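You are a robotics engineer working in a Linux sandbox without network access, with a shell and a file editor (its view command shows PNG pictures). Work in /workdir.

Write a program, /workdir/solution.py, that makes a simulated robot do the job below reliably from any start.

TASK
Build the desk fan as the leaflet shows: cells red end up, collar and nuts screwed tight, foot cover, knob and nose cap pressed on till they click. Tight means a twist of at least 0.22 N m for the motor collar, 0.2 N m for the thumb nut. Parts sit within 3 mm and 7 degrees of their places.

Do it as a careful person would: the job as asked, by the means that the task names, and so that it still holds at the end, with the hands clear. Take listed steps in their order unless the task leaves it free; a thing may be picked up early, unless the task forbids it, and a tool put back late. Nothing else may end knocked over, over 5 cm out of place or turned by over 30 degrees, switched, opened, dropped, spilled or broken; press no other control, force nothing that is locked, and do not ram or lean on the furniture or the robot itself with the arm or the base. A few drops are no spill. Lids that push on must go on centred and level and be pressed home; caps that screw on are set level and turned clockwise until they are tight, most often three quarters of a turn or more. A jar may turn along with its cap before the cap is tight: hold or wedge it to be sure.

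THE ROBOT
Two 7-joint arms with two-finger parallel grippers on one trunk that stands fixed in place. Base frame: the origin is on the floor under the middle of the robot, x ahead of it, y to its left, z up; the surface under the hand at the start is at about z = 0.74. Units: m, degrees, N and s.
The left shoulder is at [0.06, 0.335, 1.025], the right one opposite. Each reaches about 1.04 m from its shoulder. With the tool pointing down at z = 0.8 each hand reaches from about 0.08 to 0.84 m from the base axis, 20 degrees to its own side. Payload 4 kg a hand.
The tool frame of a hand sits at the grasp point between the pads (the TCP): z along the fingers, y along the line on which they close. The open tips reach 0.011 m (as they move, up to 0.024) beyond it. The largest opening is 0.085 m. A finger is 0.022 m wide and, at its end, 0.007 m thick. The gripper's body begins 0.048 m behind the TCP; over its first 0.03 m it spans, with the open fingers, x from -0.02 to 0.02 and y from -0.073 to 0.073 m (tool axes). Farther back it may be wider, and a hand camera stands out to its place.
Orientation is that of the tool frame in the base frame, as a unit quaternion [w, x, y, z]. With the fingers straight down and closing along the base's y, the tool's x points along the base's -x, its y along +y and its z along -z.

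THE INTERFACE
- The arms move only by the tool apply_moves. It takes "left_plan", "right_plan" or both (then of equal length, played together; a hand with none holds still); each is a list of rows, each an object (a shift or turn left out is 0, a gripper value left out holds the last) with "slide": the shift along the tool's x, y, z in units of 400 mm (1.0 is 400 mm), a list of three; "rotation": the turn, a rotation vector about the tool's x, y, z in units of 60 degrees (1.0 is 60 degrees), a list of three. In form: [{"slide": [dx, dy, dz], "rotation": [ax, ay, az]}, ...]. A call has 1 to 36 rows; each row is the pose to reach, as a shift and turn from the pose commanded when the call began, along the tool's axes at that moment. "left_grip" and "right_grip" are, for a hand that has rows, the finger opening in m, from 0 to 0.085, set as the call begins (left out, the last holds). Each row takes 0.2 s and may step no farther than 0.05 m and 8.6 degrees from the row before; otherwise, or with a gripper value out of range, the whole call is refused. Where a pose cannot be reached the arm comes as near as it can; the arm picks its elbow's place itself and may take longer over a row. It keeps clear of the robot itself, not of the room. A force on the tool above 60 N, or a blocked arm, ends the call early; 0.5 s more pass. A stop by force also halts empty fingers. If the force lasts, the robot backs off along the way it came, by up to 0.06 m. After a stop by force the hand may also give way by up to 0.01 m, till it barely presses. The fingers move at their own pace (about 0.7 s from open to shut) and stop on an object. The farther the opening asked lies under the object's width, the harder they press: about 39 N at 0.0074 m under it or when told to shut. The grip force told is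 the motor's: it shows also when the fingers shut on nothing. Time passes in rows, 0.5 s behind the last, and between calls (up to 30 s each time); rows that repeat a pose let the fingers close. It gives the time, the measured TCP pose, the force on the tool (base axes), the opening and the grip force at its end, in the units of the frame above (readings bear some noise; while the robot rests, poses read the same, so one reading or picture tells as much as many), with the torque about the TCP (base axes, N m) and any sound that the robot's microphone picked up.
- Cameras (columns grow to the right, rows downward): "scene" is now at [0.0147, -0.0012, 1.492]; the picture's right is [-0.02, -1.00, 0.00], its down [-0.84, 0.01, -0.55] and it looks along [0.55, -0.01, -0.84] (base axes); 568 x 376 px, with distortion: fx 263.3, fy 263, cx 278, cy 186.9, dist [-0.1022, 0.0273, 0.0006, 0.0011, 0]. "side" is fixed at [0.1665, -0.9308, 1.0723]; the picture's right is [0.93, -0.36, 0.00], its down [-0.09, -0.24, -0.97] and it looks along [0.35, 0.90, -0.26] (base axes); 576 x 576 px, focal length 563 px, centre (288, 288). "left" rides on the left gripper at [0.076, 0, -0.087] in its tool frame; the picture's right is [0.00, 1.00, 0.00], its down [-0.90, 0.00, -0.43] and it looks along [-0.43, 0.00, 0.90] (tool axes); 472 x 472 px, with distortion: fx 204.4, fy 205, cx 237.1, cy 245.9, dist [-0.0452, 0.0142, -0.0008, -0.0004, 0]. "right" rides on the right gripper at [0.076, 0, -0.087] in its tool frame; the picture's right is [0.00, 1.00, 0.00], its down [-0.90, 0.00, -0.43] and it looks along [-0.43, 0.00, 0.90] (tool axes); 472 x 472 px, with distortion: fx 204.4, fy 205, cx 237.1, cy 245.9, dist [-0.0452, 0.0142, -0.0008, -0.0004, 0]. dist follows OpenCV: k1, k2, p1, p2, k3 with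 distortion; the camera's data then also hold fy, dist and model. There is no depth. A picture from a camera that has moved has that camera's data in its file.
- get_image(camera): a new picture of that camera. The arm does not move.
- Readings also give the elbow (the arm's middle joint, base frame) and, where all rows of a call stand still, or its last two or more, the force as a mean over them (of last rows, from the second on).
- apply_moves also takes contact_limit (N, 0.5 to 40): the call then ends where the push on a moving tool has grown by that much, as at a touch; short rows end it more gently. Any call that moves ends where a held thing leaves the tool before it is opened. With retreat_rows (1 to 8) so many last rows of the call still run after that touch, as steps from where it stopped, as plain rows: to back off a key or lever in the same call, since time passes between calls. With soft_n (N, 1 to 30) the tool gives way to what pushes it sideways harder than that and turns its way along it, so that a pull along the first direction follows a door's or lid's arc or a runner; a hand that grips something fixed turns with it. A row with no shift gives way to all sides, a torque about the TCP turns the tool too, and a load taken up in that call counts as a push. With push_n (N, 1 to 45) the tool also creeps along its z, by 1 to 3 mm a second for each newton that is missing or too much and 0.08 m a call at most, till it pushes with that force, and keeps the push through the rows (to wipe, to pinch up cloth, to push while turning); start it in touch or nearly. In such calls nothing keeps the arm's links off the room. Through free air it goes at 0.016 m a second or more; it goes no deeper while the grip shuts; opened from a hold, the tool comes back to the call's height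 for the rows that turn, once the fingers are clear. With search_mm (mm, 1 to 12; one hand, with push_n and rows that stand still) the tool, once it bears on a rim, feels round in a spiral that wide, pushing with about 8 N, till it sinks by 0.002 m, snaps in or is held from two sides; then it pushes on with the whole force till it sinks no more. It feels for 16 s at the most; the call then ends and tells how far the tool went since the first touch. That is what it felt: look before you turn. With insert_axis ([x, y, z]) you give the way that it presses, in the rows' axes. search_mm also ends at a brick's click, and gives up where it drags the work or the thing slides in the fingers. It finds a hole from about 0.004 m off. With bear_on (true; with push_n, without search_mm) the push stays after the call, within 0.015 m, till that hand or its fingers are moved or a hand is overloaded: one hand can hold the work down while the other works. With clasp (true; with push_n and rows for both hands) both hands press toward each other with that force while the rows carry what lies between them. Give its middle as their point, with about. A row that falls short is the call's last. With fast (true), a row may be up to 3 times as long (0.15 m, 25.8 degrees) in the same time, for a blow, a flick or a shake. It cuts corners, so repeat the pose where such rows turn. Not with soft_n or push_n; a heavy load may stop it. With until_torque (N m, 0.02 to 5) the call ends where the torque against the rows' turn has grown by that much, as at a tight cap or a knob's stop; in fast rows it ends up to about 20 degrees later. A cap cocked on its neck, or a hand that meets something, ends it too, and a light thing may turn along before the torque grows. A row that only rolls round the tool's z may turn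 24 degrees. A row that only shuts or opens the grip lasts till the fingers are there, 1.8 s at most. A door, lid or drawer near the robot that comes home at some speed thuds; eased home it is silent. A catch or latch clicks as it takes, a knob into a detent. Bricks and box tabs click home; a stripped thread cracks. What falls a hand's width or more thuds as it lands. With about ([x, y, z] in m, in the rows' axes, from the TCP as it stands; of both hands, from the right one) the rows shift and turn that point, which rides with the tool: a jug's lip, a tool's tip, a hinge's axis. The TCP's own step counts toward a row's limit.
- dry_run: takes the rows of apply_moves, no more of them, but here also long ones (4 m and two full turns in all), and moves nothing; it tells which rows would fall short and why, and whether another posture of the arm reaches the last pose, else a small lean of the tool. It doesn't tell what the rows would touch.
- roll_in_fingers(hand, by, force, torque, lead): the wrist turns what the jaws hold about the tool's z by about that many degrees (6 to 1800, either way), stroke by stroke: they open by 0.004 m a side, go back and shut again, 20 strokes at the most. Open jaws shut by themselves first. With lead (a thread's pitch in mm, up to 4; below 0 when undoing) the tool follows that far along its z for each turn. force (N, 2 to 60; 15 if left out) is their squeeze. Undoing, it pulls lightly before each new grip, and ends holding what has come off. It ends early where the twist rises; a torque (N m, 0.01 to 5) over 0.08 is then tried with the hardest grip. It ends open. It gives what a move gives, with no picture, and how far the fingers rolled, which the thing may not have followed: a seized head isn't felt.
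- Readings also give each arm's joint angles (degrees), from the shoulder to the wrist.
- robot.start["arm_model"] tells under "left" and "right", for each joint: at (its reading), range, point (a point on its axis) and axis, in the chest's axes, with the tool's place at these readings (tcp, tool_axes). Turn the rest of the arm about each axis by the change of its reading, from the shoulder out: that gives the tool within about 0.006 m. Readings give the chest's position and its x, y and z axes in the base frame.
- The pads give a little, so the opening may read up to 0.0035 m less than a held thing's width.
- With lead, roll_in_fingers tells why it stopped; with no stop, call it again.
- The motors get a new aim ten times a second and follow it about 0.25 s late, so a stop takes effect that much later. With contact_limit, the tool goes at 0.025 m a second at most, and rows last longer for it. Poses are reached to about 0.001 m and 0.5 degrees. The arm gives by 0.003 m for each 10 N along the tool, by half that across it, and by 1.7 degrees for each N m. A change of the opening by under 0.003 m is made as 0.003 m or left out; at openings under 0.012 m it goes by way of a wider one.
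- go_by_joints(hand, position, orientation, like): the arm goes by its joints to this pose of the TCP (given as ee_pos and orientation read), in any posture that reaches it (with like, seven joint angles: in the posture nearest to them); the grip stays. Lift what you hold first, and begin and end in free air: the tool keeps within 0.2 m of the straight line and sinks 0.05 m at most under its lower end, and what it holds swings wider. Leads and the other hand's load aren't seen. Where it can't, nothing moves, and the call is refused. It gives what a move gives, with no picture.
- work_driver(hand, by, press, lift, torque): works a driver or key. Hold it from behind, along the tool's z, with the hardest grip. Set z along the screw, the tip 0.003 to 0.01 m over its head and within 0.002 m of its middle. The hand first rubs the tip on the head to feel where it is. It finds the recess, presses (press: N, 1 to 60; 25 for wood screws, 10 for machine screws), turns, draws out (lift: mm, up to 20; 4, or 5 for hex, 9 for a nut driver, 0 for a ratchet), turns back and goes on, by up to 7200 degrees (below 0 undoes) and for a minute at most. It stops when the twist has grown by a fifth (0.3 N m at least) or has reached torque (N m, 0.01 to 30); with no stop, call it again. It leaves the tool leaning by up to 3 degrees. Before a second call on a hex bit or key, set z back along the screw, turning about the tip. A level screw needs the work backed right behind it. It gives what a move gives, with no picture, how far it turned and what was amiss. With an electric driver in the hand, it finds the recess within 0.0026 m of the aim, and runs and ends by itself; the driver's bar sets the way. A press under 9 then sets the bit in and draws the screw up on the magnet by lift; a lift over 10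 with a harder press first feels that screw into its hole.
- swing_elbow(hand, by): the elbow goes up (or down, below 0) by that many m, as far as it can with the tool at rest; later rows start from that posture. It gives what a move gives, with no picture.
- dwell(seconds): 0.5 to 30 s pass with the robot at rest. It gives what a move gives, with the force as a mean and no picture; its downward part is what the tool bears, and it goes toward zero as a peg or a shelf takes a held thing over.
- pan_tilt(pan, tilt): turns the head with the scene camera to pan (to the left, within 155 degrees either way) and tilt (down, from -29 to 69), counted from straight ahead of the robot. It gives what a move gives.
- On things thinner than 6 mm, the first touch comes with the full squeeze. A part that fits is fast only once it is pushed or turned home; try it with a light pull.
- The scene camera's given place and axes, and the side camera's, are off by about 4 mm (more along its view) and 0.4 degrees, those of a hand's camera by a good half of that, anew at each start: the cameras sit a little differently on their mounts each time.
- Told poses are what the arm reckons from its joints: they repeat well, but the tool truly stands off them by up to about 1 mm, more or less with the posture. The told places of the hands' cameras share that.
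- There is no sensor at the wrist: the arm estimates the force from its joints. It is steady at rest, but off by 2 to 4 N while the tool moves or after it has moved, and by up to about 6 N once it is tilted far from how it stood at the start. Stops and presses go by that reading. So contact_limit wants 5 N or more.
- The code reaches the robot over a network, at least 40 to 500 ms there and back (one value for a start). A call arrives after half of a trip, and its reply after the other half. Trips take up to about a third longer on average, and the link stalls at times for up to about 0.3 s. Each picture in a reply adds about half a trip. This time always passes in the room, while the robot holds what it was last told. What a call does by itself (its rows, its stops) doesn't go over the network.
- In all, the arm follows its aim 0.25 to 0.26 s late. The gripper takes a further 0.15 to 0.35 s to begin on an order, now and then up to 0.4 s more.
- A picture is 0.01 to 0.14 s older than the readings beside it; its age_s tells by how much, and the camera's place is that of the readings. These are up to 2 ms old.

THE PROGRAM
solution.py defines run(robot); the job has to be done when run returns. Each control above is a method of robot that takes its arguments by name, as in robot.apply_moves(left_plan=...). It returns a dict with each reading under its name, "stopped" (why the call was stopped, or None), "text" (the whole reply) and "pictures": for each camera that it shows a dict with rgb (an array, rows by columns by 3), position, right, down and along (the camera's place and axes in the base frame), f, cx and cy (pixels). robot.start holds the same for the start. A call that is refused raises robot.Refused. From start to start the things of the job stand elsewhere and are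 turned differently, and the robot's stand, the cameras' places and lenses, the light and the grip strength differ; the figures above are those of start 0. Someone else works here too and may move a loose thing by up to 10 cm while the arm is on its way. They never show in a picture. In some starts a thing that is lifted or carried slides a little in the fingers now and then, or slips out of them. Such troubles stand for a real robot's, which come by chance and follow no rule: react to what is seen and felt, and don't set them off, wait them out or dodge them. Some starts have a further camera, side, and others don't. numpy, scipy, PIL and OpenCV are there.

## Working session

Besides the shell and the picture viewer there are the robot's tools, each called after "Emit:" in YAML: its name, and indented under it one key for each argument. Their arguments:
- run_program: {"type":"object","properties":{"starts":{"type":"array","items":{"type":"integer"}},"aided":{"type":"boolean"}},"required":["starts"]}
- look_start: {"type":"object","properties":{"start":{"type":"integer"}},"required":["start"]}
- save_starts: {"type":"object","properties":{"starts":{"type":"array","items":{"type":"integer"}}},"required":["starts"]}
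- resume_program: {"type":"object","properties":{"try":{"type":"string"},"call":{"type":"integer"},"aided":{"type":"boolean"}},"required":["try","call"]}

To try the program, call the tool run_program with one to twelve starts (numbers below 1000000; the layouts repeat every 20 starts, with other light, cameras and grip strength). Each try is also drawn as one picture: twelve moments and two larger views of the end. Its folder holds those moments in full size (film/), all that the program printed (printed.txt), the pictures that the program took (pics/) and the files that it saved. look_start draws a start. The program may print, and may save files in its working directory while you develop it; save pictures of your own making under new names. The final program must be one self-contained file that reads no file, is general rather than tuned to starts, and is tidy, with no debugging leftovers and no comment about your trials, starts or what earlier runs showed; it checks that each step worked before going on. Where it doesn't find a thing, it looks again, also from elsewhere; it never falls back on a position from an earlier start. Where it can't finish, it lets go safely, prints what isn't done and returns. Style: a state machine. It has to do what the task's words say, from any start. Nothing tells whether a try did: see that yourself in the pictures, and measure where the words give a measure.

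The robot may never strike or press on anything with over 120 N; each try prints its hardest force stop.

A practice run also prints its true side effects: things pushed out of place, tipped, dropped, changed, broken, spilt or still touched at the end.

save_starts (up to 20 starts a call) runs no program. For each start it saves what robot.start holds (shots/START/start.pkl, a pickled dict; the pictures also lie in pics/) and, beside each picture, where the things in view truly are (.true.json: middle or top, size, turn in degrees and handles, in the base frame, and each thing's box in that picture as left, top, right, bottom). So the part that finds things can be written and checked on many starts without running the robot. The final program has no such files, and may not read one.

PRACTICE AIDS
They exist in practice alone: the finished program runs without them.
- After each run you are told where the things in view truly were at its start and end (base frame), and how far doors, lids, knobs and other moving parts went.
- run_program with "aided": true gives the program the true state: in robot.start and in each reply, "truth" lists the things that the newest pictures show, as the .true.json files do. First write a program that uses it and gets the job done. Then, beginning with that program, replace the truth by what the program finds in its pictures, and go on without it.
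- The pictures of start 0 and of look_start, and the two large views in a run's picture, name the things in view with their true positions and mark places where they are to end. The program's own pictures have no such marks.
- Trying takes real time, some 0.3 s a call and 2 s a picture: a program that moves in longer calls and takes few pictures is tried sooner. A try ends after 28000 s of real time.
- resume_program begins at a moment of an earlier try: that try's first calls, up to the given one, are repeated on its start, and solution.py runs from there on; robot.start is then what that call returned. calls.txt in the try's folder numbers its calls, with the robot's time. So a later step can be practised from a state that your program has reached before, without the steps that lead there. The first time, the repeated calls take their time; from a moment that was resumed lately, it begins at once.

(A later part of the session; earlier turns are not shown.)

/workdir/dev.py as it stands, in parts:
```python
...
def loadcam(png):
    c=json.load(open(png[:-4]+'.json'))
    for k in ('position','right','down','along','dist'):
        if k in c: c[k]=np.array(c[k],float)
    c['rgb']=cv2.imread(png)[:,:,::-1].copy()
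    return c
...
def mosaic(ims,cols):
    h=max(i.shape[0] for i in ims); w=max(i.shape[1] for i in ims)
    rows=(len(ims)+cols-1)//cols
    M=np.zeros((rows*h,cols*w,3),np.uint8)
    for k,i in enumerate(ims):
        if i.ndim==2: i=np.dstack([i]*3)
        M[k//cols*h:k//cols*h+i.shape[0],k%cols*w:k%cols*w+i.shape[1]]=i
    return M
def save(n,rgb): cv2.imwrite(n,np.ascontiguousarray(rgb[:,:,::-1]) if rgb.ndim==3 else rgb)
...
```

```bash
cd /workdir; ls; cat xarm.py; cat e6.py
```

```text
dev.py
e1.py
e2.py
e3.py
e4.py
e5.py
e6.py
g1.py
g2.py
g3.py
geo.py
pics
runs
shots
show.py
solution.py
src
start0
v
xarm.py
xlib.py
import numpy as np, cv2, json
from scipy.spatial.transform import Rotation as Rot
def q2R(q): return Rot.from_quat([q[1],q[2],q[3],q[0]]).as_matrix()
DOWN=np.diag([-1.,1,-1])
def TR(yaw,lean=0): return Rot.from_euler('ZY',[yaw,lean],degrees=True).as_matrix()@DOWN
def tip(w): return 0.011+(np.sqrt(0.0573**2-(w/2-0.0046)**2)-0.043)*13/14.2
CAM=np.array([0.076,0,-0.087])
class Arm:
    def __init__(s,robot,h):
        s.r=robot;s.h=h;s.last=robot.start;s.sync(); 
    def sync(s):
        s.p=np.array(s.last[s.h+'_ee_pos']); s.R=q2R(s.last[s.h+'_orientation']); 
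        if not hasattr(s,'yaw'):
            y=s.R[:,1]; s.yaw=np.degrees(np.arctan2(-y[0],y[1])); s.lean=0
    def go(s,*wps,grip=None,step=0.04,hold=0,**kw):
        poses=[];p,yaw,lean=s.p,s.yaw,s.lean
        for w in wps:
            q,y,l=np.array(w[0],float),(w[1] if len(w)>1 else yaw),(w[2] if len(w)>2 else lean)
            n=max(1,int(np.ceil(max(np.linalg.norm(q-p)/step,np.hypot(y-yaw,l-lean)/8))))
            poses+=[(p+(q-p)*k/n,yaw+(y-yaw)*k/n,lean+(l-lean)*k/n) for k in range(1,n+1)]; p,yaw,lean=q,y,l
        poses+=[poses[-1]]*hold
        while poses:
            n=min(36,len(poses))
            while abs(poses[n-1][1]-s.yaw)>170: n-=1
            part,poses=poses[:n],poses[n:]
            rows=[{'slide':(s.R.T@(q-s.p)/0.4).tolist(),'rotation':(Rot.from_matrix(s.R.T@TR(y,l)).as_rotvec(degrees=True)/60).tolist()} for q,y,l in part]
            a={s.h+'_plan':rows,**kw}
            if grip is not None: a[s.h+'_grip']=grip
            s.last=s.r.apply_moves(**a); s.p,s.yaw,s.lean=part[-1]; s.R=TR(s.yaw,s.lean)
            e=np.array(s.last[s.h+'_ee_pos'])-s.p
            if s.last['stopped'] or np.linalg.norm(e)>0.004:
                print('   !',s.h,s.p.round(3),(e*1e3).round(1),s.last['stopped'],s.last.get('heard'),s.last[s.h+'_joint angles']); s.sync(); break
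            if s.last.get('heard'): print('   heard',s.last['heard'])
        return s.last
    def look(s): s.last=s.r.get_image(camera=s.h); return s.last
def run(robot):
    import pickle
    a=Arm(robot,'right'); l=Arm(robot,'left'); log=[]
    T={}
    for t in robot.start['truth']: T.setdefault(t['name'],[]).append(np.array(t['centre']))
    m=T['desk fan motor'][0]
    pic=robot.start['pictures']['scene']
    C=np.array([0.56,-0.09,0.74]); 
    rgb=pic['rgb'].astype(float); gx,gy=np.meshgrid(np.arange(0.3,0.9,0.003),np.arange(-0.4,0.2,0.003)); P=np.dstack([gx,gy,gx*0+0.748]).reshape(-1,3)
    Rm=np.array([pic['right'],pic['down'],pic['along']])
    uv=cv2.projectPoints((P-pic['position'])@Rm.T,np.zeros(3),np.zeros(3),np.array([[pic['f'],0,pic['cx']],[0,pic['fy'],pic['cy']],[0,0,1]]),pic['dist'])[0].reshape(gx.shape+(2,)).astype(np.float32)
    im=cv2.remap(rgb,uv[...,0],uv[...,1],1); r,g,b=im[...,0],im[...,1],im[...,2]
    k=cv2.morphologyEx(((r>1.35*g)&(r>1.3*b)&(g<1.25*b)&(r>50)).astype(np.uint8),cv2.MORPH_CLOSE,np.ones((9,9)))
    n,lab,st,ce=cv2.connectedComponentsWithStats(k); j=1+np.argmax(st[1:,4]); C[:2]=0.3+0.003*(st[j,0]+st[j,2]/2)+0.024,-0.4+0.003*(st[j,1]+st[j,3]/2)
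    print('C',C)
    l.go(([0.45,0.3,1.07],90),([0.45,0.3,1.07],170))
    l.go(([T['fan drum'][0][0]-0.16,0.2,1.0],170),hold=2); l.look()
    l.go(([0.4,0.35,1.07],150))
    a.go(([0.45,-0.33,1.0],90),([C[0]-0.12,-0.3,0.95],180),grip=0.06,hold=2)
    for yaw,off in ((180,(-0.10,0)),(270,(-0.06,-0.04)),(100,(-0.06,0.03))):
        a.go((C+[*off,0.145],yaw),hold=2); a.look()
    a.go((np.array([m[0]-0.11,m[1]-0.10,0.93]),180),hold=2); a.look()
    def near(name,p):
        c=[t for t in a.last['truth'] if t['name']==name]
        return min(c,key=lambda t:np.linalg.norm(np.array(t['centre'])-p)) if c else None
    jobs=[('desk fan motor',0,0.028,0.012),('motor collar',0,0.048,0.003),('speed switch',0,0.024,0.038),('blue cell',0,0.018,0.045),('speed knob',0,0.022,0.003),('nose cap',0,0.024,0.002),('orange bush',0,0.016,0.0015),('orange bush',1,0.016,0.0015),('thumb nut',0,0.025,0.003)]
    for name,i,w,gz in jobs:
        if name not in T: print('no',name); continue
        p=T[name][i]; yaw=180
        for k in range(3):
            a.go(([*a.p[:2],0.89],),([p[0]-0.05,p[1],0.89],180),([p[0]-0.05,p[1],0.87],180),grip=w+0.014,hold=2); a.look(); t=near(name,p)
            if t is None: break
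            if np.linalg.norm(np.array(t['centre'])-p)>0.004: print(name,'MOVED at far look',p,t['centre']); p=np.array(t['centre']); continue
            if name=='speed switch': yaw=t['yaw']+270
            z0=t['foot_top_z'][0]; g=np.array([p[0],p[1],z0+gz+tip(w)])
            a.go(([*p[:2],0.87],yaw),([*p[:2],t['foot_top_z'][1]+0.03],),hold=2); a.look(); t=near(name,p)
            if t is None: break
            if np.linalg.norm(np.array(t['centre'])-p)>0.004: print(name,'MOVED at near look',p,t['centre']); p=np.array(t['centre']); continue
            break
        if t is None: print(name,'not seen'); continue
        a.go((g,),step=0.02,hold=1); a.go((g,),grip=0.0)
        def rel(tag):
            a.look(); t=near(name,a.p)
            print(name,tag,'t=%.0f'%a.last['time_s'],'w',a.last['right_grip_width'],a.last['right_gripper_force'],None if t is None else (((np.array(t['centre'])-a.last['right_ee_pos'])*1e3).round(1),t['tilt'],t['yaw']))
        rel('grip')
        up=g+[0,0,0.11]
        a.go((up,),(np.array([C[0]-0.05,C[1],up[2]]),),hold=2); rel('over')
        a.go((up,),(g+[0,0,0.03],),hold=2); rel('back')
        if a.last['right_grip_width']>0.005: a.go((g+[0,0,0.0005],),step=0.01,hold=1)
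        a.go((a.p,),grip=w+0.014)
    a.go(([*a.p[:2],0.93],),(np.array([m[0]-0.11,m[1]-0.10,0.93]),180),hold=2); a.look()
```

```bash
cd /workdir; cat dev.py; cat geo.py; cat show.py
```

```text
import json, pickle, numpy as np, cv2
def loadcam(png):
    c=json.load(open(png[:-4]+'.json'))
    for k in ('position','right','down','along','dist'):
        if k in c: c[k]=np.array(c[k],float)
    c['rgb']=cv2.imread(png)[:,:,::-1].copy()
    return c
def K(c): return np.array([[c['f'],0,c['cx']],[0,c.get('fy',c['f']),c['cy']],[0,0,1.]])
def Rc(c):
    M=np.array([c['right'],c['down'],c['along']]); u,_,v=np.linalg.svd(M); return u@v
def ray(c,uv):
    uv=np.array(uv,float).reshape(-1,1,2)
    n=cv2.undistortPointsIter(uv,K(c),np.array(c.get('dist',np.zeros(5)),float),None,None,(3,30,1e-9)).reshape(-1,2)
    d=np.c_[n,np.ones(len(n))]@Rc(c); return d/np.linalg.norm(d,axis=1,keepdims=True)
def onz(c,uv,z):
    d=ray(c,uv); return c['position']+d*((z-c['position'][2])/d[:,2])[:,None]
def proj(c,P):
    P=np.array(P,float).reshape(-1,3); q=(P-c['position'])@Rc(c).T
    x=q[:,0]/q[:,2]; y=q[:,1]/q[:,2]; k1,k2,p1,p2,k3=c.get('dist',np.zeros(5)); r=x*x+y*y
    s=1+k1*r+k2*r*r+k3*r**3
    return np.c_[c['f']*(x*s+2*p1*x*y+p2*(r+2*x*x))+c['cx'], c.get('fy',c['f'])*(y*s+p1*(r+2*y*y)+2*p2*x*y)+c['cy']]
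def tri(obs):
    A=np.zeros((3,3));b=np.zeros(3)
    for c,uv in obs:
        d=ray(c,uv)[0];M=np.eye(3)-np.outer(d,d);A+=M;b+=M@c['position']
    return np.linalg.solve(A,b)
def mosaic(ims,cols):
    h=max(i.shape[0] for i in ims); w=max(i.shape[1] for i in ims)
    rows=(len(ims)+cols-1)//cols
    M=np.zeros((rows*h,cols*w,3),np.uint8)
    for k,i in enumerate(ims):
        if i.ndim==2: i=np.dstack([i]*3)
        M[k//cols*h:k//cols*h+i.shape[0],k%cols*w:k%cols*w+i.shape[1]]=i
    return M
def save(n,rgb): cv2.imwrite(n,np.ascontiguousarray(rgb[:,:,::-1]) if rgb.ndim==3 else rgb)
def plane(c,o,ex,ey,w,h,res):
    gx,gy=np.meshgrid(np.arange(int(w/res))*res,np.arange(int(h/res))*res)
    P=np.array(o)+gx[...,None]*np.array(ex)+gy[...,None]*np.array(ey)
    uv=proj(c,P).reshape(gx.shape+(2,)).astype(np.float32)
    return cv2.remap(c['rgb'],uv[...,0],uv[...,1],cv2.INTER_CUBIC)
# dev tool: fit free geometry + hand-eye to edges in many views
from dev import *
from scipy.spatial.transform import Rotation as Rot
from scipy.ndimage import gaussian_filter1d
def fixcam(c,d):
    c=dict(c); R=Rc(c); c['position']=c['position']+R.T@d[:3]; R=Rot.from_rotvec(d[3:]).as_matrix().T@R
    c['right'],c['down'],c['along']=R; return c
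def hidden(P,eye,solids,eps=0.0006):
    D=eye-P; L=np.linalg.norm(D,axis=1); D=D/L[:,None]; out=np.zeros(len(P),bool)
    D=np.where(abs(D)<1e-9,1e-9,D)
    def disc(x,y,r):
        ox,oy=P[:,0]-x,P[:,1]-y; a=D[:,0]**2+D[:,1]**2; b=ox*D[:,0]+oy*D[:,1]; q=b*b-a*(ox*ox+oy*oy-r*r); s=np.sqrt(np.maximum(q,0))
        return (-b-s)/a,(-b+s)/a
    for s in solids:
        if s[0]=='box':
            lo=np.array(s[1::2][:3])+2e-4; hi=np.array(s[2::2][:3])-2e-4
            a=(lo-P)/D;b=(hi-P)/D; t0=np.minimum(a,b).max(1); t1=np.maximum(a,b).min(1)
            out|=t1>np.maximum(t0,0)+1e-5
        else:
            _,x,y,z0,z1,r,ri=s[:7]
            a=(z0+2e-4-P[:,2])/D[:,2];b=(z1-2e-4-P[:,2])/D[:,2]; c0,c1=disc(x,y,r-2e-4)
            t0=np.maximum(np.maximum(np.minimum(a,b),c0),0); t1=np.minimum(np.maximum(a,b),c1); h=t1>t0+1e-5
            if ri>0:
                i0,i1=disc(x,y,ri+2e-4); h&=~((i0<=t0)&(i1>=t1))
            out|=h
    return out
def edges(solids,eye,counts=None):
    P=[];T=[];I=[];cs=[];k=0
    def n_(L):
        nonlocal k
        n=counts[k] if counts else max(3,int(L/0.002)); k+=1; cs.append(n); return n
    def seg(a,b,i):
        a=np.array(a);b=np.array(b);n=n_(np.linalg.norm(b-a)); u=(np.arange(n)+1)/(n+1)
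        P.append(a+u[:,None]*(b-a));T.append(np.tile((b-a)/np.linalg.norm(b-a),(n,1)));I.append(np.full(n,i))
    def circ(x,y,z,r,i):
        n=n_(max(6.28*r,0.04)); a=np.arange(n)*2*np.pi/n
        P.append(np.c_[x+r*np.cos(a),y+r*np.sin(a),np.full(n,z)]);T.append(np.c_[-np.sin(a),np.cos(a),0*a]);I.append(np.full(n,i))
    for i,s in enumerate(solids):
        f=s[7] if len(s)>7 else 'tsb'
        if s[0]=='box':
            _,x0,x1,y0,y1,z0,z1=s[:7]; c=[(x0,y0),(x1,y0),(x1,y1),(x0,y1)]
            for j in range(4):
                if 't' in f: seg((*c[j],z1),(*c[j-1],z1),i)
                if 'b' in f: seg((*c[j],z0),(*c[j-1],z0),i)
                if 's' in f: seg((*c[j],z0),(*c[j],z1),i)
        else:
            _,x,y,z0,z1,r,ri=s[:7]
            if 't' in f or 'o' in f: circ(x,y,z1,r,i)
            if 'b' in f: circ(x,y,z0,r,i)
            if ri>0 and ('t' in f or 'i' in f): circ(x,y,z1,ri,i)
            if 's' in f:
                d=np.hypot(eye[0]-x,eye[1]-y); a=np.arctan2(eye[1]-y,eye[0]-x); h=np.arccos(min(1,r/d))
                for b in (a-h,a+h): seg((x+r*np.cos(b),y+r*np.sin(b),z0),(x+r*np.cos(b),y+r*np.sin(b),z1),i)
    return np.vstack(P),np.vstack(T),np.concatenate(I),cs
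GM=np.zeros((472,472),np.uint8)
cv2.fillPoly(GM,[np.array([(0,365),(50,335),(90,330),(145,272),(175,272),(175,378),(300,378),(300,272),(332,272),(385,330),(425,335),(472,365),(472,472),(0,472)])],1)
GM[:5]=1;GM[:,:4]=1;GM[:,-4:]=1
def measure(img,uv,n,reach):
    s=np.arange(-reach-2,reach+2.01,0.5); t=np.c_[-n[:,1],n[:,0]]; pr=0
    for o in (-1,0,1):
        q=(uv+o*t)[:,None,:]+s[None,:,None]*n[:,None,:]; q=q.astype(np.float32)
        pr=pr+cv2.remap(img,q[...,0],q[...,1],cv2.INTER_CUBIC,borderMode=cv2.BORDER_REPLICATE)/3
    g=np.linalg.norm(gaussian_filter1d(pr,1.0,axis=1,order=1),axis=2)*2
    pk=np.zeros_like(g); pk[:,1:-1]=(g[:,1:-1]>=g[:,:-2])&(g[:,1:-1]>g[:,2:]); pk[:,abs(s)>reach]=0
    sc=pk*g*np.exp(-0.5*(s/(0.6*reach))**2); k=np.clip(sc.argmax(1),1,len(s)-2); r=np.arange(len(k))
    a,b,c=g[r,k-1],g[r,k],g[r,k+1]
    return s[k]+0.25*(a-c)/np.minimum(a-2*b+c,-1e-6), np.where(sc.max(1)>0,np.clip((b-4)/20,0,1),0)
def solve(cams,model,p0,sig,eye0=None,eyesig=None,viewsig=None,reaches=(4,3,2,2,1.5,1.5),draw=None):
    names=list(p0); x=np.r_[[p0[k] for k in names],np.zeros(6) if eye0 is None else eye0,np.zeros(6*len(cams))]; xp=x.copy(); m=len(names)
    sg=np.r_[[sig.get(k,sig['*']) for k in names],[0.003]*3+[0.005]*3 if eyesig is None else eyesig,([1e-6]*6 if viewsig is None else viewsig)*len(cams)]
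    imgs=[c['rgb'].astype(np.float32) for c in cams]
    def pts(x,i,counts=None):
        c=fixcam(cams[i],x[m:m+6]+x[m+6+6*i:m+12+6*i]); R,t,sol=model(dict(zip(names,x[:m])))
        eye=R.T@(c['position']-t); P,T,I,cs=edges(sol,eye,counts); return c,R,t,sol,eye,P,T,I,cs
    for reach in reaches:
        H=np.diag(1/sg**2); g=(xp-x)/sg**2; st=[]; dr=[]
        for i in range(len(cams)):
            c,R,t,sol,eye,P,T,I,cs=pts(x,i)
            uv=proj(c,P@R.T+t); tt=proj(c,(P+1e-4*T)@R.T+t)-uv; tt/=np.linalg.norm(tt,axis=1,keepdims=True)+1e-12; n=np.c_[tt[:,1],-tt[:,0]]
            iu=np.clip(uv.round().astype(int),0,471); ok=~hidden(P,eye,sol)&(GM[iu[:,1],iu[:,0]]==0)
            if ok.sum()<3: continue
            d,w=measure(imgs[i],uv[ok],n[ok],reach); J=np.zeros((ok.sum(),len(x)))
            for j in list(range(m+6)):
                y=x.copy();y[j]+=1e-5; c2,R2,t2,_,_,P2,*_=pts(y,i,cs); J[:,j]=((proj(c2,P2@R2.T+t2)-uv)*n).sum(1)[ok]/1e-5
            J[:,m+6+6*i:m+12+6*i]=J[:,m:m+6]
            w2=w/(1+(d/(0.25*reach))**2)/0.7**2; H+=J.T@(J*w2[:,None]); g+=J.T@(w2*d); st.append(np.median(abs(d[w>0.3]))); dr.append((i,uv[ok],n[ok],d,w))
        x=x+np.linalg.solve(H,g)
    sd=np.sqrt(np.diag(np.linalg.inv(H)))
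    print(' '.join(f'{k}={x[j]*1e3:.2f}({sd[j]*1e3:.2f})' for j,k in enumerate(names)))
    print('eye mm',(x[m:m+3]*1e3).round(2),'deg',np.degrees(x[m+3:m+6]).round(3),'sd',(sd[m:m+6]*1e3).round(2),'res',np.round(st,2))
    if viewsig: print((x[m+6:].reshape(-1,6)*1e3).round(2))
    if draw:
        ims=[]
        for i,uv,n,d,w in dr:
            if i not in draw: continue
            lo=np.maximum(uv.min(0)-8,0).astype(int); hi=(uv.max(0)+8).astype(int); s=min(10,700/max(hi-lo))
            im=cv2.resize(cams[i]['rgb'][lo[1]:hi[1],lo[0]:hi[0]].copy(),None,fx=s,fy=s,interpolation=cv2.INTER_CUBIC)
            for p,dd,ww in zip(uv,d,w): cv2.circle(im,tuple((((p-lo+.5)*s-.5)*16).astype(int).tolist()),20,(255,255,0) if abs(dd)<0.5 and ww>0 else (255,0,255),-1,cv2.LINE_AA,4)
            ims.append(im)
        save('v/a.png',mosaic(ims,2))
    return dict(zip(names,x[:m])),x[m:m+6]
def Rz(a): return Rot.from_euler('z',a).as_matrix()
import sys,glob
from dev import *
d,cam=sys.argv[1],sys.argv[2]; fs=sorted(glob.glob(f'{glob.glob("runs/"+d+"*")[0]}/pics/*_{cam}.png'),key=lambda f:int(f.split('/')[-1].split('_')[0]))
fs=eval('fs['+sys.argv[3]+']') if ':' in sys.argv[3] else [f for f in fs if int(f.split('/')[-1].split('_')[0]) in eval('['+sys.argv[3]+']')]
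crop=eval(sys.argv[5]) if len(sys.argv)>5 else (0,0,472,472,0.75)
ims=[]
for f in fs:
    i=loadcam(f)['rgb'][crop[1]:crop[3],crop[0]:crop[2]].copy(); i=cv2.resize(i,None,fx=crop[4],fy=crop[4],interpolation=cv2.INTER_CUBIC if crop[4]>1 else cv2.INTER_AREA); cv2.putText(i,f.split('/')[-1].split('_')[0],(5,20),0,0.6,(255,255,0),2); ims.append(i)
save('v/a.png',mosaic(ims,int(sys.argv[4]) if len(sys.argv)>4 else 4))
```

View /workdir/start0/pics/000_scene.png

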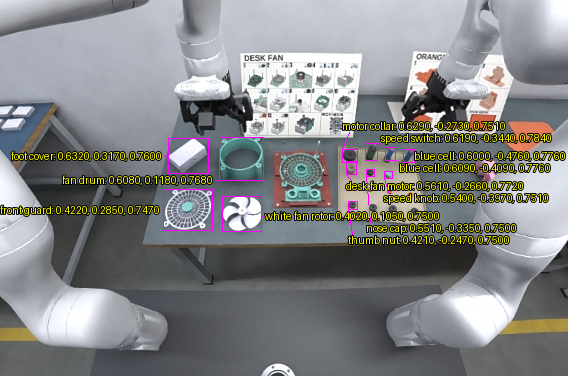

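```bash
cd /workdir; python -c "
import pickle,numpy as np
for k in range(20):
    s=pickle.load(open(f'shots/{k}/start.pkl','rb'))
    print(k,np.round(s['left_ee_pos'],2),np.round(s['left_joint angles']).astype(int),np.round(s['right_ee_pos'],2),np.round(s['right_joint angles']).astype(int),s['head pan, tilt'],s['chest position'],list(s['pictures']))
s=pickle.load(open(f'shots/0/start.pkl','rb'))
print(s.keys())
print(s['arm_model'])
print({k:v for k,v in s['pictures']['right'].items() if k!='rgb'})
"; ls shots/0 shots/0/pics; cat shots/0/pics/000_scene.true.json | head -60
```

```text
0 [0.44 0.12 1.07] [  1  23 -42  80  15  83 137] [ 0.5  -0.38  1.03] [  28   24   52   88  -19   78 -154] [-0.9, 57.0] [0.0, 0.0001, 1.0248] ['scene', 'right', 'left', 'side']
1 [0.45 0.1  1.06] [ 14  22 -24  80   9  81 142] [ 0.53 -0.45  1.02] [  18   32   54   80  -26   81 -143] [-4.7, 53.4] [-0.0, -0.0001, 1.0248] ['scene', 'right', 'left', 'side']
2 [0.45 0.08 1.05] [ 19  24 -22  77   9  81 140] [ 0.53 -0.45  0.99] [  16   31   50   84  -24   76 -144] [-1.1, 57.7] [-0.0001, 0.0002, 1.0248] ['scene', 'right', 'left', 'side']
3 [0.44 0.14 1.09] [  4  17 -31  80   9  84 145] [ 0.47 -0.27  1.03] [-37  37 -80  89  37  85 136] [-13.2, 44.9] [-0.0, 0.0001, 1.0247] ['scene', 'right', 'left', 'side']
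4 [0.44 0.12 1.05] [  7  20 -30  84  10  78 142] [ 0.56 -0.42  1.03] [  24   38   67   75  -35   88 -141] [-8.6, 57.4] [-0.0, 0.0002, 1.0248] ['scene', 'right', 'left', 'side']
5 [0.44 0.14 1.08] [  5  18 -30  82   9  83 145] [ 0.53 -0.33  1.  ] [-37  39 -66  83  36  80 150] [-2.6, 54.1] [-0.0001, -0.0, 1.0249] ['scene', 'right', 'left', 'side']
6 [0.46 0.07 1.09] [ 21  24 -20  70   8  87 140] [ 0.48 -0.26  1.03] [-37  37 -80  88  36  85 136] [-5.5, 53.2] [-0.0, -0.0, 1.0251] ['scene', 'right', 'left', 'side']
7 [0.46 0.07 1.09] [ 20  24 -22  69   9  89 139] [ 0.44 -0.32  1.08] [-52  33 -90  88  33  91 144] [-14.1, 54.1] [-0.0001, -0.0001, 1.0249] ['scene', 'right', 'left', 'side']
8 [0.45 0.07 1.06] [ 20  24 -20  76   8  82 140] [ 0.45 -0.31  1.07] [-49  35 -88  89  35  90 141] [-6.1, 54.6] [-0.0, 0.0001, 1.0248] ['scene', 'right', 'left', 'side']
9 [ 0.54 -0.04  1.06] [ 38  44   4  37  -2  99 144] [ 0.47 -0.59  1.01] [ -16   27   26   81  -12   75 -137] [-16.5, 55.2] [0.0, -0.0, 1.0247] ['scene', 'right', 'left', 'side']
10 [0.38 0.02 1.04] [ 41  19  -4  84   1  77 135] [ 0.5  -0.37  0.99] [  28   27   51   92  -22   72 -153] [-7.0, 53.5] [0.0, 0.0, 1.0247] ['scene', 'right', 'left', 'side']
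11 [0.49 0.24 1.02] [ -9  22 -30  88  12  73 157] [ 0.5  -0.21  1.02] [-18  31 -54  84  25  78 142] [6.6, 50.8] [-0.0, -0.0001, 1.0248] ['scene', 'right', 'left', 'side']
12 [0.38 0.   1.05] [ 44  20  -3  80   1  79 133] [ 0.45 -0.37  1.07] [  50   23   80   92  -23   84 -148] [-13.6, 58.0] [-0.0, -0.0001, 1.0249] ['scene', 'right', 'left', 'side']
13 [0.46 0.03 0.98] [ 27  30 -16  79   8  72 136] [ 0.49 -0.47  1.03] [  18   26   56   86  -21   79 -142] [-8.5, 53.5] [0.0001, 0.0001, 1.0249] ['scene', 'right', 'left', 'side']
14 [0.45 0.08 1.08] [ 20  23 -20  72   8  86 141] [ 0.46 -0.34  1.04] [  49   25   76   94  -25   81 -150] [-7.5, 53.0] [-0.0, 0.0003, 1.0249] ['scene', 'right', 'left', 'side']
15 [0.44 0.13 1.08] [  7  19 -30  80  10  83 144] [ 0.46 -0.29  1.07] [-44  33 -83  87  33  89 141] [-4.1, 50.5] [0.0001, -0.0001, 1.0249] ['scene', 'right', 'left', 'side']
16 [ 0.38 -0.01  1.03] [ 32  24 -24  80  10  78 124] [ 0.46 -0.42  1.06] [  28   20   57   88  -17   81 -150] [-14.7, 52.2] [0.0001, -0.0, 1.0249] ['scene', 'right', 'left', 'side']
17 [0.45 0.1  1.06] [ 14  21 -24  79   8  82 142] [ 0.47 -0.27  1.05] [-39  36 -81  87  35  87 138] [-4.8, 55.2] [0.0, -0.0, 1.0249] ['scene', 'right', 'left', 'side']
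18 [ 0.54 -0.04  1.08] [ 35  46  -8  32   6 103 141] [ 0.48 -0.41  1.02] [  24   21   50   93  -17   74 -152] [-12.8, 57.7] [-0.0001, -0.0, 1.025] ['scene', 'right', 'left', 'side']
19 [0.54 0.09 0.99] [ 11  36 -28  72  17  76 141] [ 0.45 -0.3   1.07] [-46  33 -85  87  33  90 142] [0.6, 52.1] [-0.0001, -0.0001, 1.0249] ['scene', 'right', 'left', 'side']
dict_keys(['stopped', 'text', 'time_s', 'left_ee_pos', 'left_orientation', 'left_contact_force', 'left_torque', 'left_grip_width', 'left_gripper_force', 'left_joint angles', 'left_elbow', 'right_ee_pos', 'right_orientation', 'right_contact_force', 'right_torque', 'right_grip_width', 'right_gripper_force', 'right_joint angles', 'right_elbow', 'chest position', 'chest axes', 'head pan, tilt', 'pictures', 'arm_model'])
{'left': {'at': [0.74, 22.58, -42.18, 80.0, 15.11, 82.98, 137.42], 'range': [[-175.0, 175.0], [-126.0, 126.0], [-175.0, 175.0], [2.0, 145.0], [-175.0, 175.0], [-117.0, 117.0], [-175.0, 175.0]], 'point': [[0.06, 0.33, -0.1284], [0.0601, 0.3354, 0.0], [0.1409, 0.3407, 0.1942], [0.2177, 0.335, 0.3901], [0.3663, 0.1905, 0.3668], [0.4437, 0.1194, 0.3541], [0.444, 0.1191, 0.1866]], 'axis': [[0.0, 0.0, -1.0], [0.0128, 0.9999, 0.0], [0.384, -0.0049, 0.9233], [0.6294, 0.733, -0.2578], [0.732, -0.6707, -0.1199], [0.6757, 0.7372, 0.001], [0.0024, -0.0008, -1.0]], 'slides': [False, False, False, False, False, False, False], 'tcp': [0.4443, 0.119, 0.0446], 'tool_axes': [[-1.0, -0.0014, -0.0024], [-0.0014, 1.0, -0.0009], [0.0024, -0.0008, -1.0]]}, 'right': {'at': [28.23, 23.68, 52.53, 87.68, -19.06, 78.0, -154.07], 'range': [[-175.0, 175.0], [-126.0, 126.0], [-175.0, 175.0], [2.0, 145.0], [-175.0, 175.0], [-117.0, 117.0], [-175.0, 175.0]], 'point': [[0.06, -0.33, -0.1284], [0.0625, -0.3347, 0.0], [0.14, -0.3004, 0.1927], [0.2167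, -0.2548, 0.3833], [0.4024, -0.3383, 0.3381], [0.4956, -0.3835, 0.3162], [0.4959, -0.3833, 0.1487]], 'axis': [[0.0, 0.0, 1.0], [-0.473, 0.8811, 0.0], [-0.3539, -0.19, -0.9158], [0.3526, 0.8798, -0.3188], [-0.8799, 0.4276, 0.207], [0.4373, 0.8993, 0.0008], [-0.0012, -0.0003, 1.0]], 'slides': [False, False, False, False, False, False, False], 'tcp': [0.4961, -0.3832, 0.0067], 'tool_axes': [[-1.0, 0.0001, -0.0012], [0.0001, 1.0, 0.0003], [0.0012, 0.0003, -1.0]]}}
{'position': array([ 0.4202, -0.3834,  1.1181]), 'right': array([0.0013, 1.    , 0.001 ]), 'down': array([ 0.9021, -0.0016,  0.4316]), 'along': array([ 4.316e-01,  4.000e-04, -9.021e-01]), 'f': 204.4, 'cx': 237.1, 'cy': 245.9, 'fy': 205.0, 'dist': array([-0.0452,  0.0142, -0.0008, -0.0004,  0.    ]), 'model': 'radial', 'age_s': 0.021}
shots/0:
pics
start.pkl

shots/0/pics:
000_left.json
000_left.png
000_left.true.json
000_right.json
000_right.png
000_right.true.json
000_scene.json
000_scene.png
000_scene.true.json
000_side.json
000_side.png
000_side.true.json
{"time_s": 0.0, "things": [{"name": "desk fan motor", "centre": [0.561, -0.266, 0.772], "size": [0.028, 0.028, 0.056], "yaw": -100.0, "tilt": 0, "foot_top_z": [0.744, 0.8], "box": [346, 161, 356, 174]}, {"name": "blue cell", "centre": [0.609, -0.409, 0.776], "size": [0.018, 0.018, 0.065], "yaw": -93.0, "tilt": 0, "foot_top_z": [0.744, 0.809], "box": [385, 147, 395, 160]}, {"name": "blue cell", "centre": [0.6, -0.476, 0.776], "size": [0.018, 0.018, 0.065], "yaw": -101.0, "tilt": 0, "foot_top_z": [0.744, 0.809], "box": [403, 149, 414, 162]}, {"name": "speed switch", "centre": [0.619, -0.344, 0.784], "size": [0.024, 0.02, 0.08], "yaw": -99.0, "tilt": 0, "foot_top_z": [0.744, 0.824], "box": [365, 143, 377, 160]}, {"name": "white fan rotor", "centre": [0.402, 0.105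, 0.75], "size": [0.122, 0.116, 0.021], "yaw": -71.0, "tilt": 0, "foot_top_z": [0.74, 0.761], "box": [222, 196, 261, 231]}, {"name": "fan drum", "centre": [0.608, 0.118, 0.768], "size": [0.15, 0.15, 0.056], "yaw": -87.0, "tilt": 0, "foot_top_z": [0.74, 0.796], "box": [219, 137, 263, 180]}, {"name": "front guard", "centre": [0.422, 0.285, 0.747], "size": [0.15, 0.15, 0.014], "yaw": -93.0, "tilt": 0, "foot_top_z": [0.74, 0.754], "box": [163, 189, 212, 230]}, {"name": "orange bush", "centre": [0.488, -0.257, 0.748], "size": [0.016, 0.014, 0.008], "yaw": -96.0, "tilt": 0, "foot_top_z": [0.744, 0.752]}, {"name": "orange bush", "centre": [0.481, -0.32, 0.748], "size": [0.016, 0.014, 0.008], "yaw": -95.0, "tilt": 0, "foot_top_z": [0.744, 0.752]}, {"name": "orange bush", "centre": [0.471, -0.387, 0.748], "size": [0.016, 0.014, 0.008], "yaw": -99.0, "tilt": 0, "foot_top_z": [0.744, 0.752]}, {"name": "orange bush", "centre": [0.458, -0.457, 0.748], "size": [0.016, 0.014, 0.008], "yaw": -99.0, "tilt": 0, "foot_top_z": [0.744, 0.752]}, {"name": "motor collar", "centre": [0.629, -0.273, 0.751], "size": [0.048, 0.048, 0.015], "yaw": -99.0, "tilt": 0, "foot_top_z": [0.744, 0.759], "box": [342, 149, 357, 162]}, {"name": "foot cover", "centre": [0.632, 0.317, 0.76], "size": [0.116, 0.04, 0.069], "yaw": -42.0, "tilt": 90, "foot_top_z": [0.74, 0.78], "box": [168, 138, 208, 173]}, {"name": "speed knob", "centre": [0.54, -0.397, 0.751], "size": [0.022, 0.022, 0.014], "yaw": -104.0, "tilt": 0, "foot_top_z": [0.744, 0.758], "box": [384, 171, 392, 178]}, {"name": "nose cap", "centre": [0.551, -0.335, 0.75], "size": [0.024, 0.024, 0.013], "yaw": -93.0, "tilt": 0, "foot_top_z": [0.744, 0.757], "box": [366, 169, 374, 176]}, {"name": "thumb nut", "centre": [0.421, -0.247, 0.75], "size": [0.025, 0.025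, 0.013], "yaw": -93.0, "tilt": 0, "foot_top_z": [0.744, 0.757], "box": [348, 201, 357, 209]}]}
```

```bash
cd /workdir; ls runs; ls runs/002*/pics | grep png | head -50; python show.py 002 left "0:8" 4; ls v
```

```text
002_start0
003_start0
004_start0
005_start0
006_start0
007_start1
007_start12
007_start2
007_start4
007_start5
007_start7
007_start8
007_start9
000_left.png
000_right.png
000_scene.png
000_side.png
003_left.png
006_left.png
008_left.png
010_left.png
012_left.png
015_left.png
017_left.png
019_left.png
022_left.png
025_left.png
028_left.png
030_left.png
032_left.png
035_left.png
037_left.png
039_left.png
042_left.png
044_left.png
048_right.png
050_right.png
052_right.png
055_right.png
057_right.png
059_right.png
060_side.png
061_scene.png
a.png
b.png
c.png
d.png
e.png
m0.png
m1.png
```

View /workdir/v/a.png

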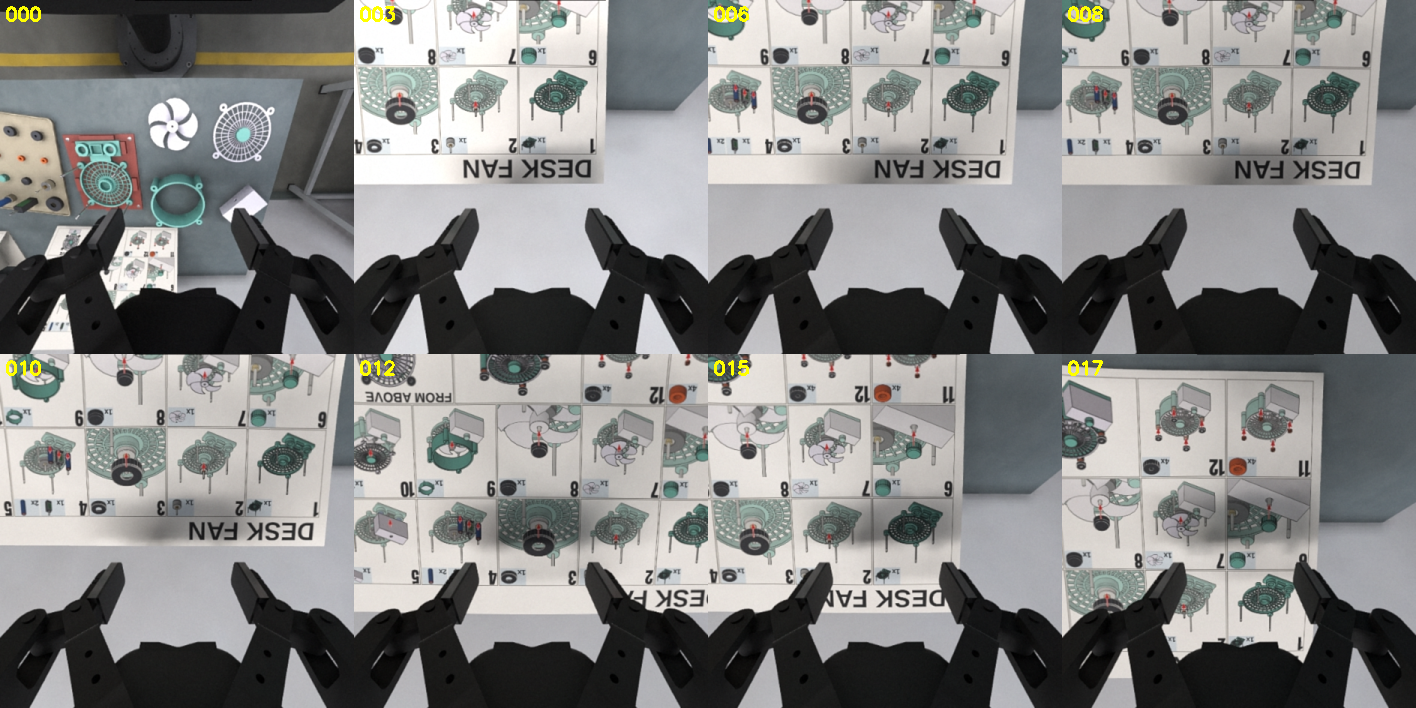

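```bash
cd /workdir; python - <<'E'
from dev import *
ims=[]
for n in (17,19,22):
    i=loadcam(f'runs/002_start0/pics/{n:03d}_left.png')['rgb'][0:300,0:472][::-1,::-1]
    ims.append(cv2.resize(i.copy(),None,fx=2,fy=2,interpolation=cv2.INTER_CUBIC))
save('v/a.png',mosaic(ims,2))
E
python - <<'E'
import os,shutil
os.system('cd /workdir; cp v/a.png v/b.png; python show.py 002 left "11:19" 4')
E
```

```text
(no output)
```

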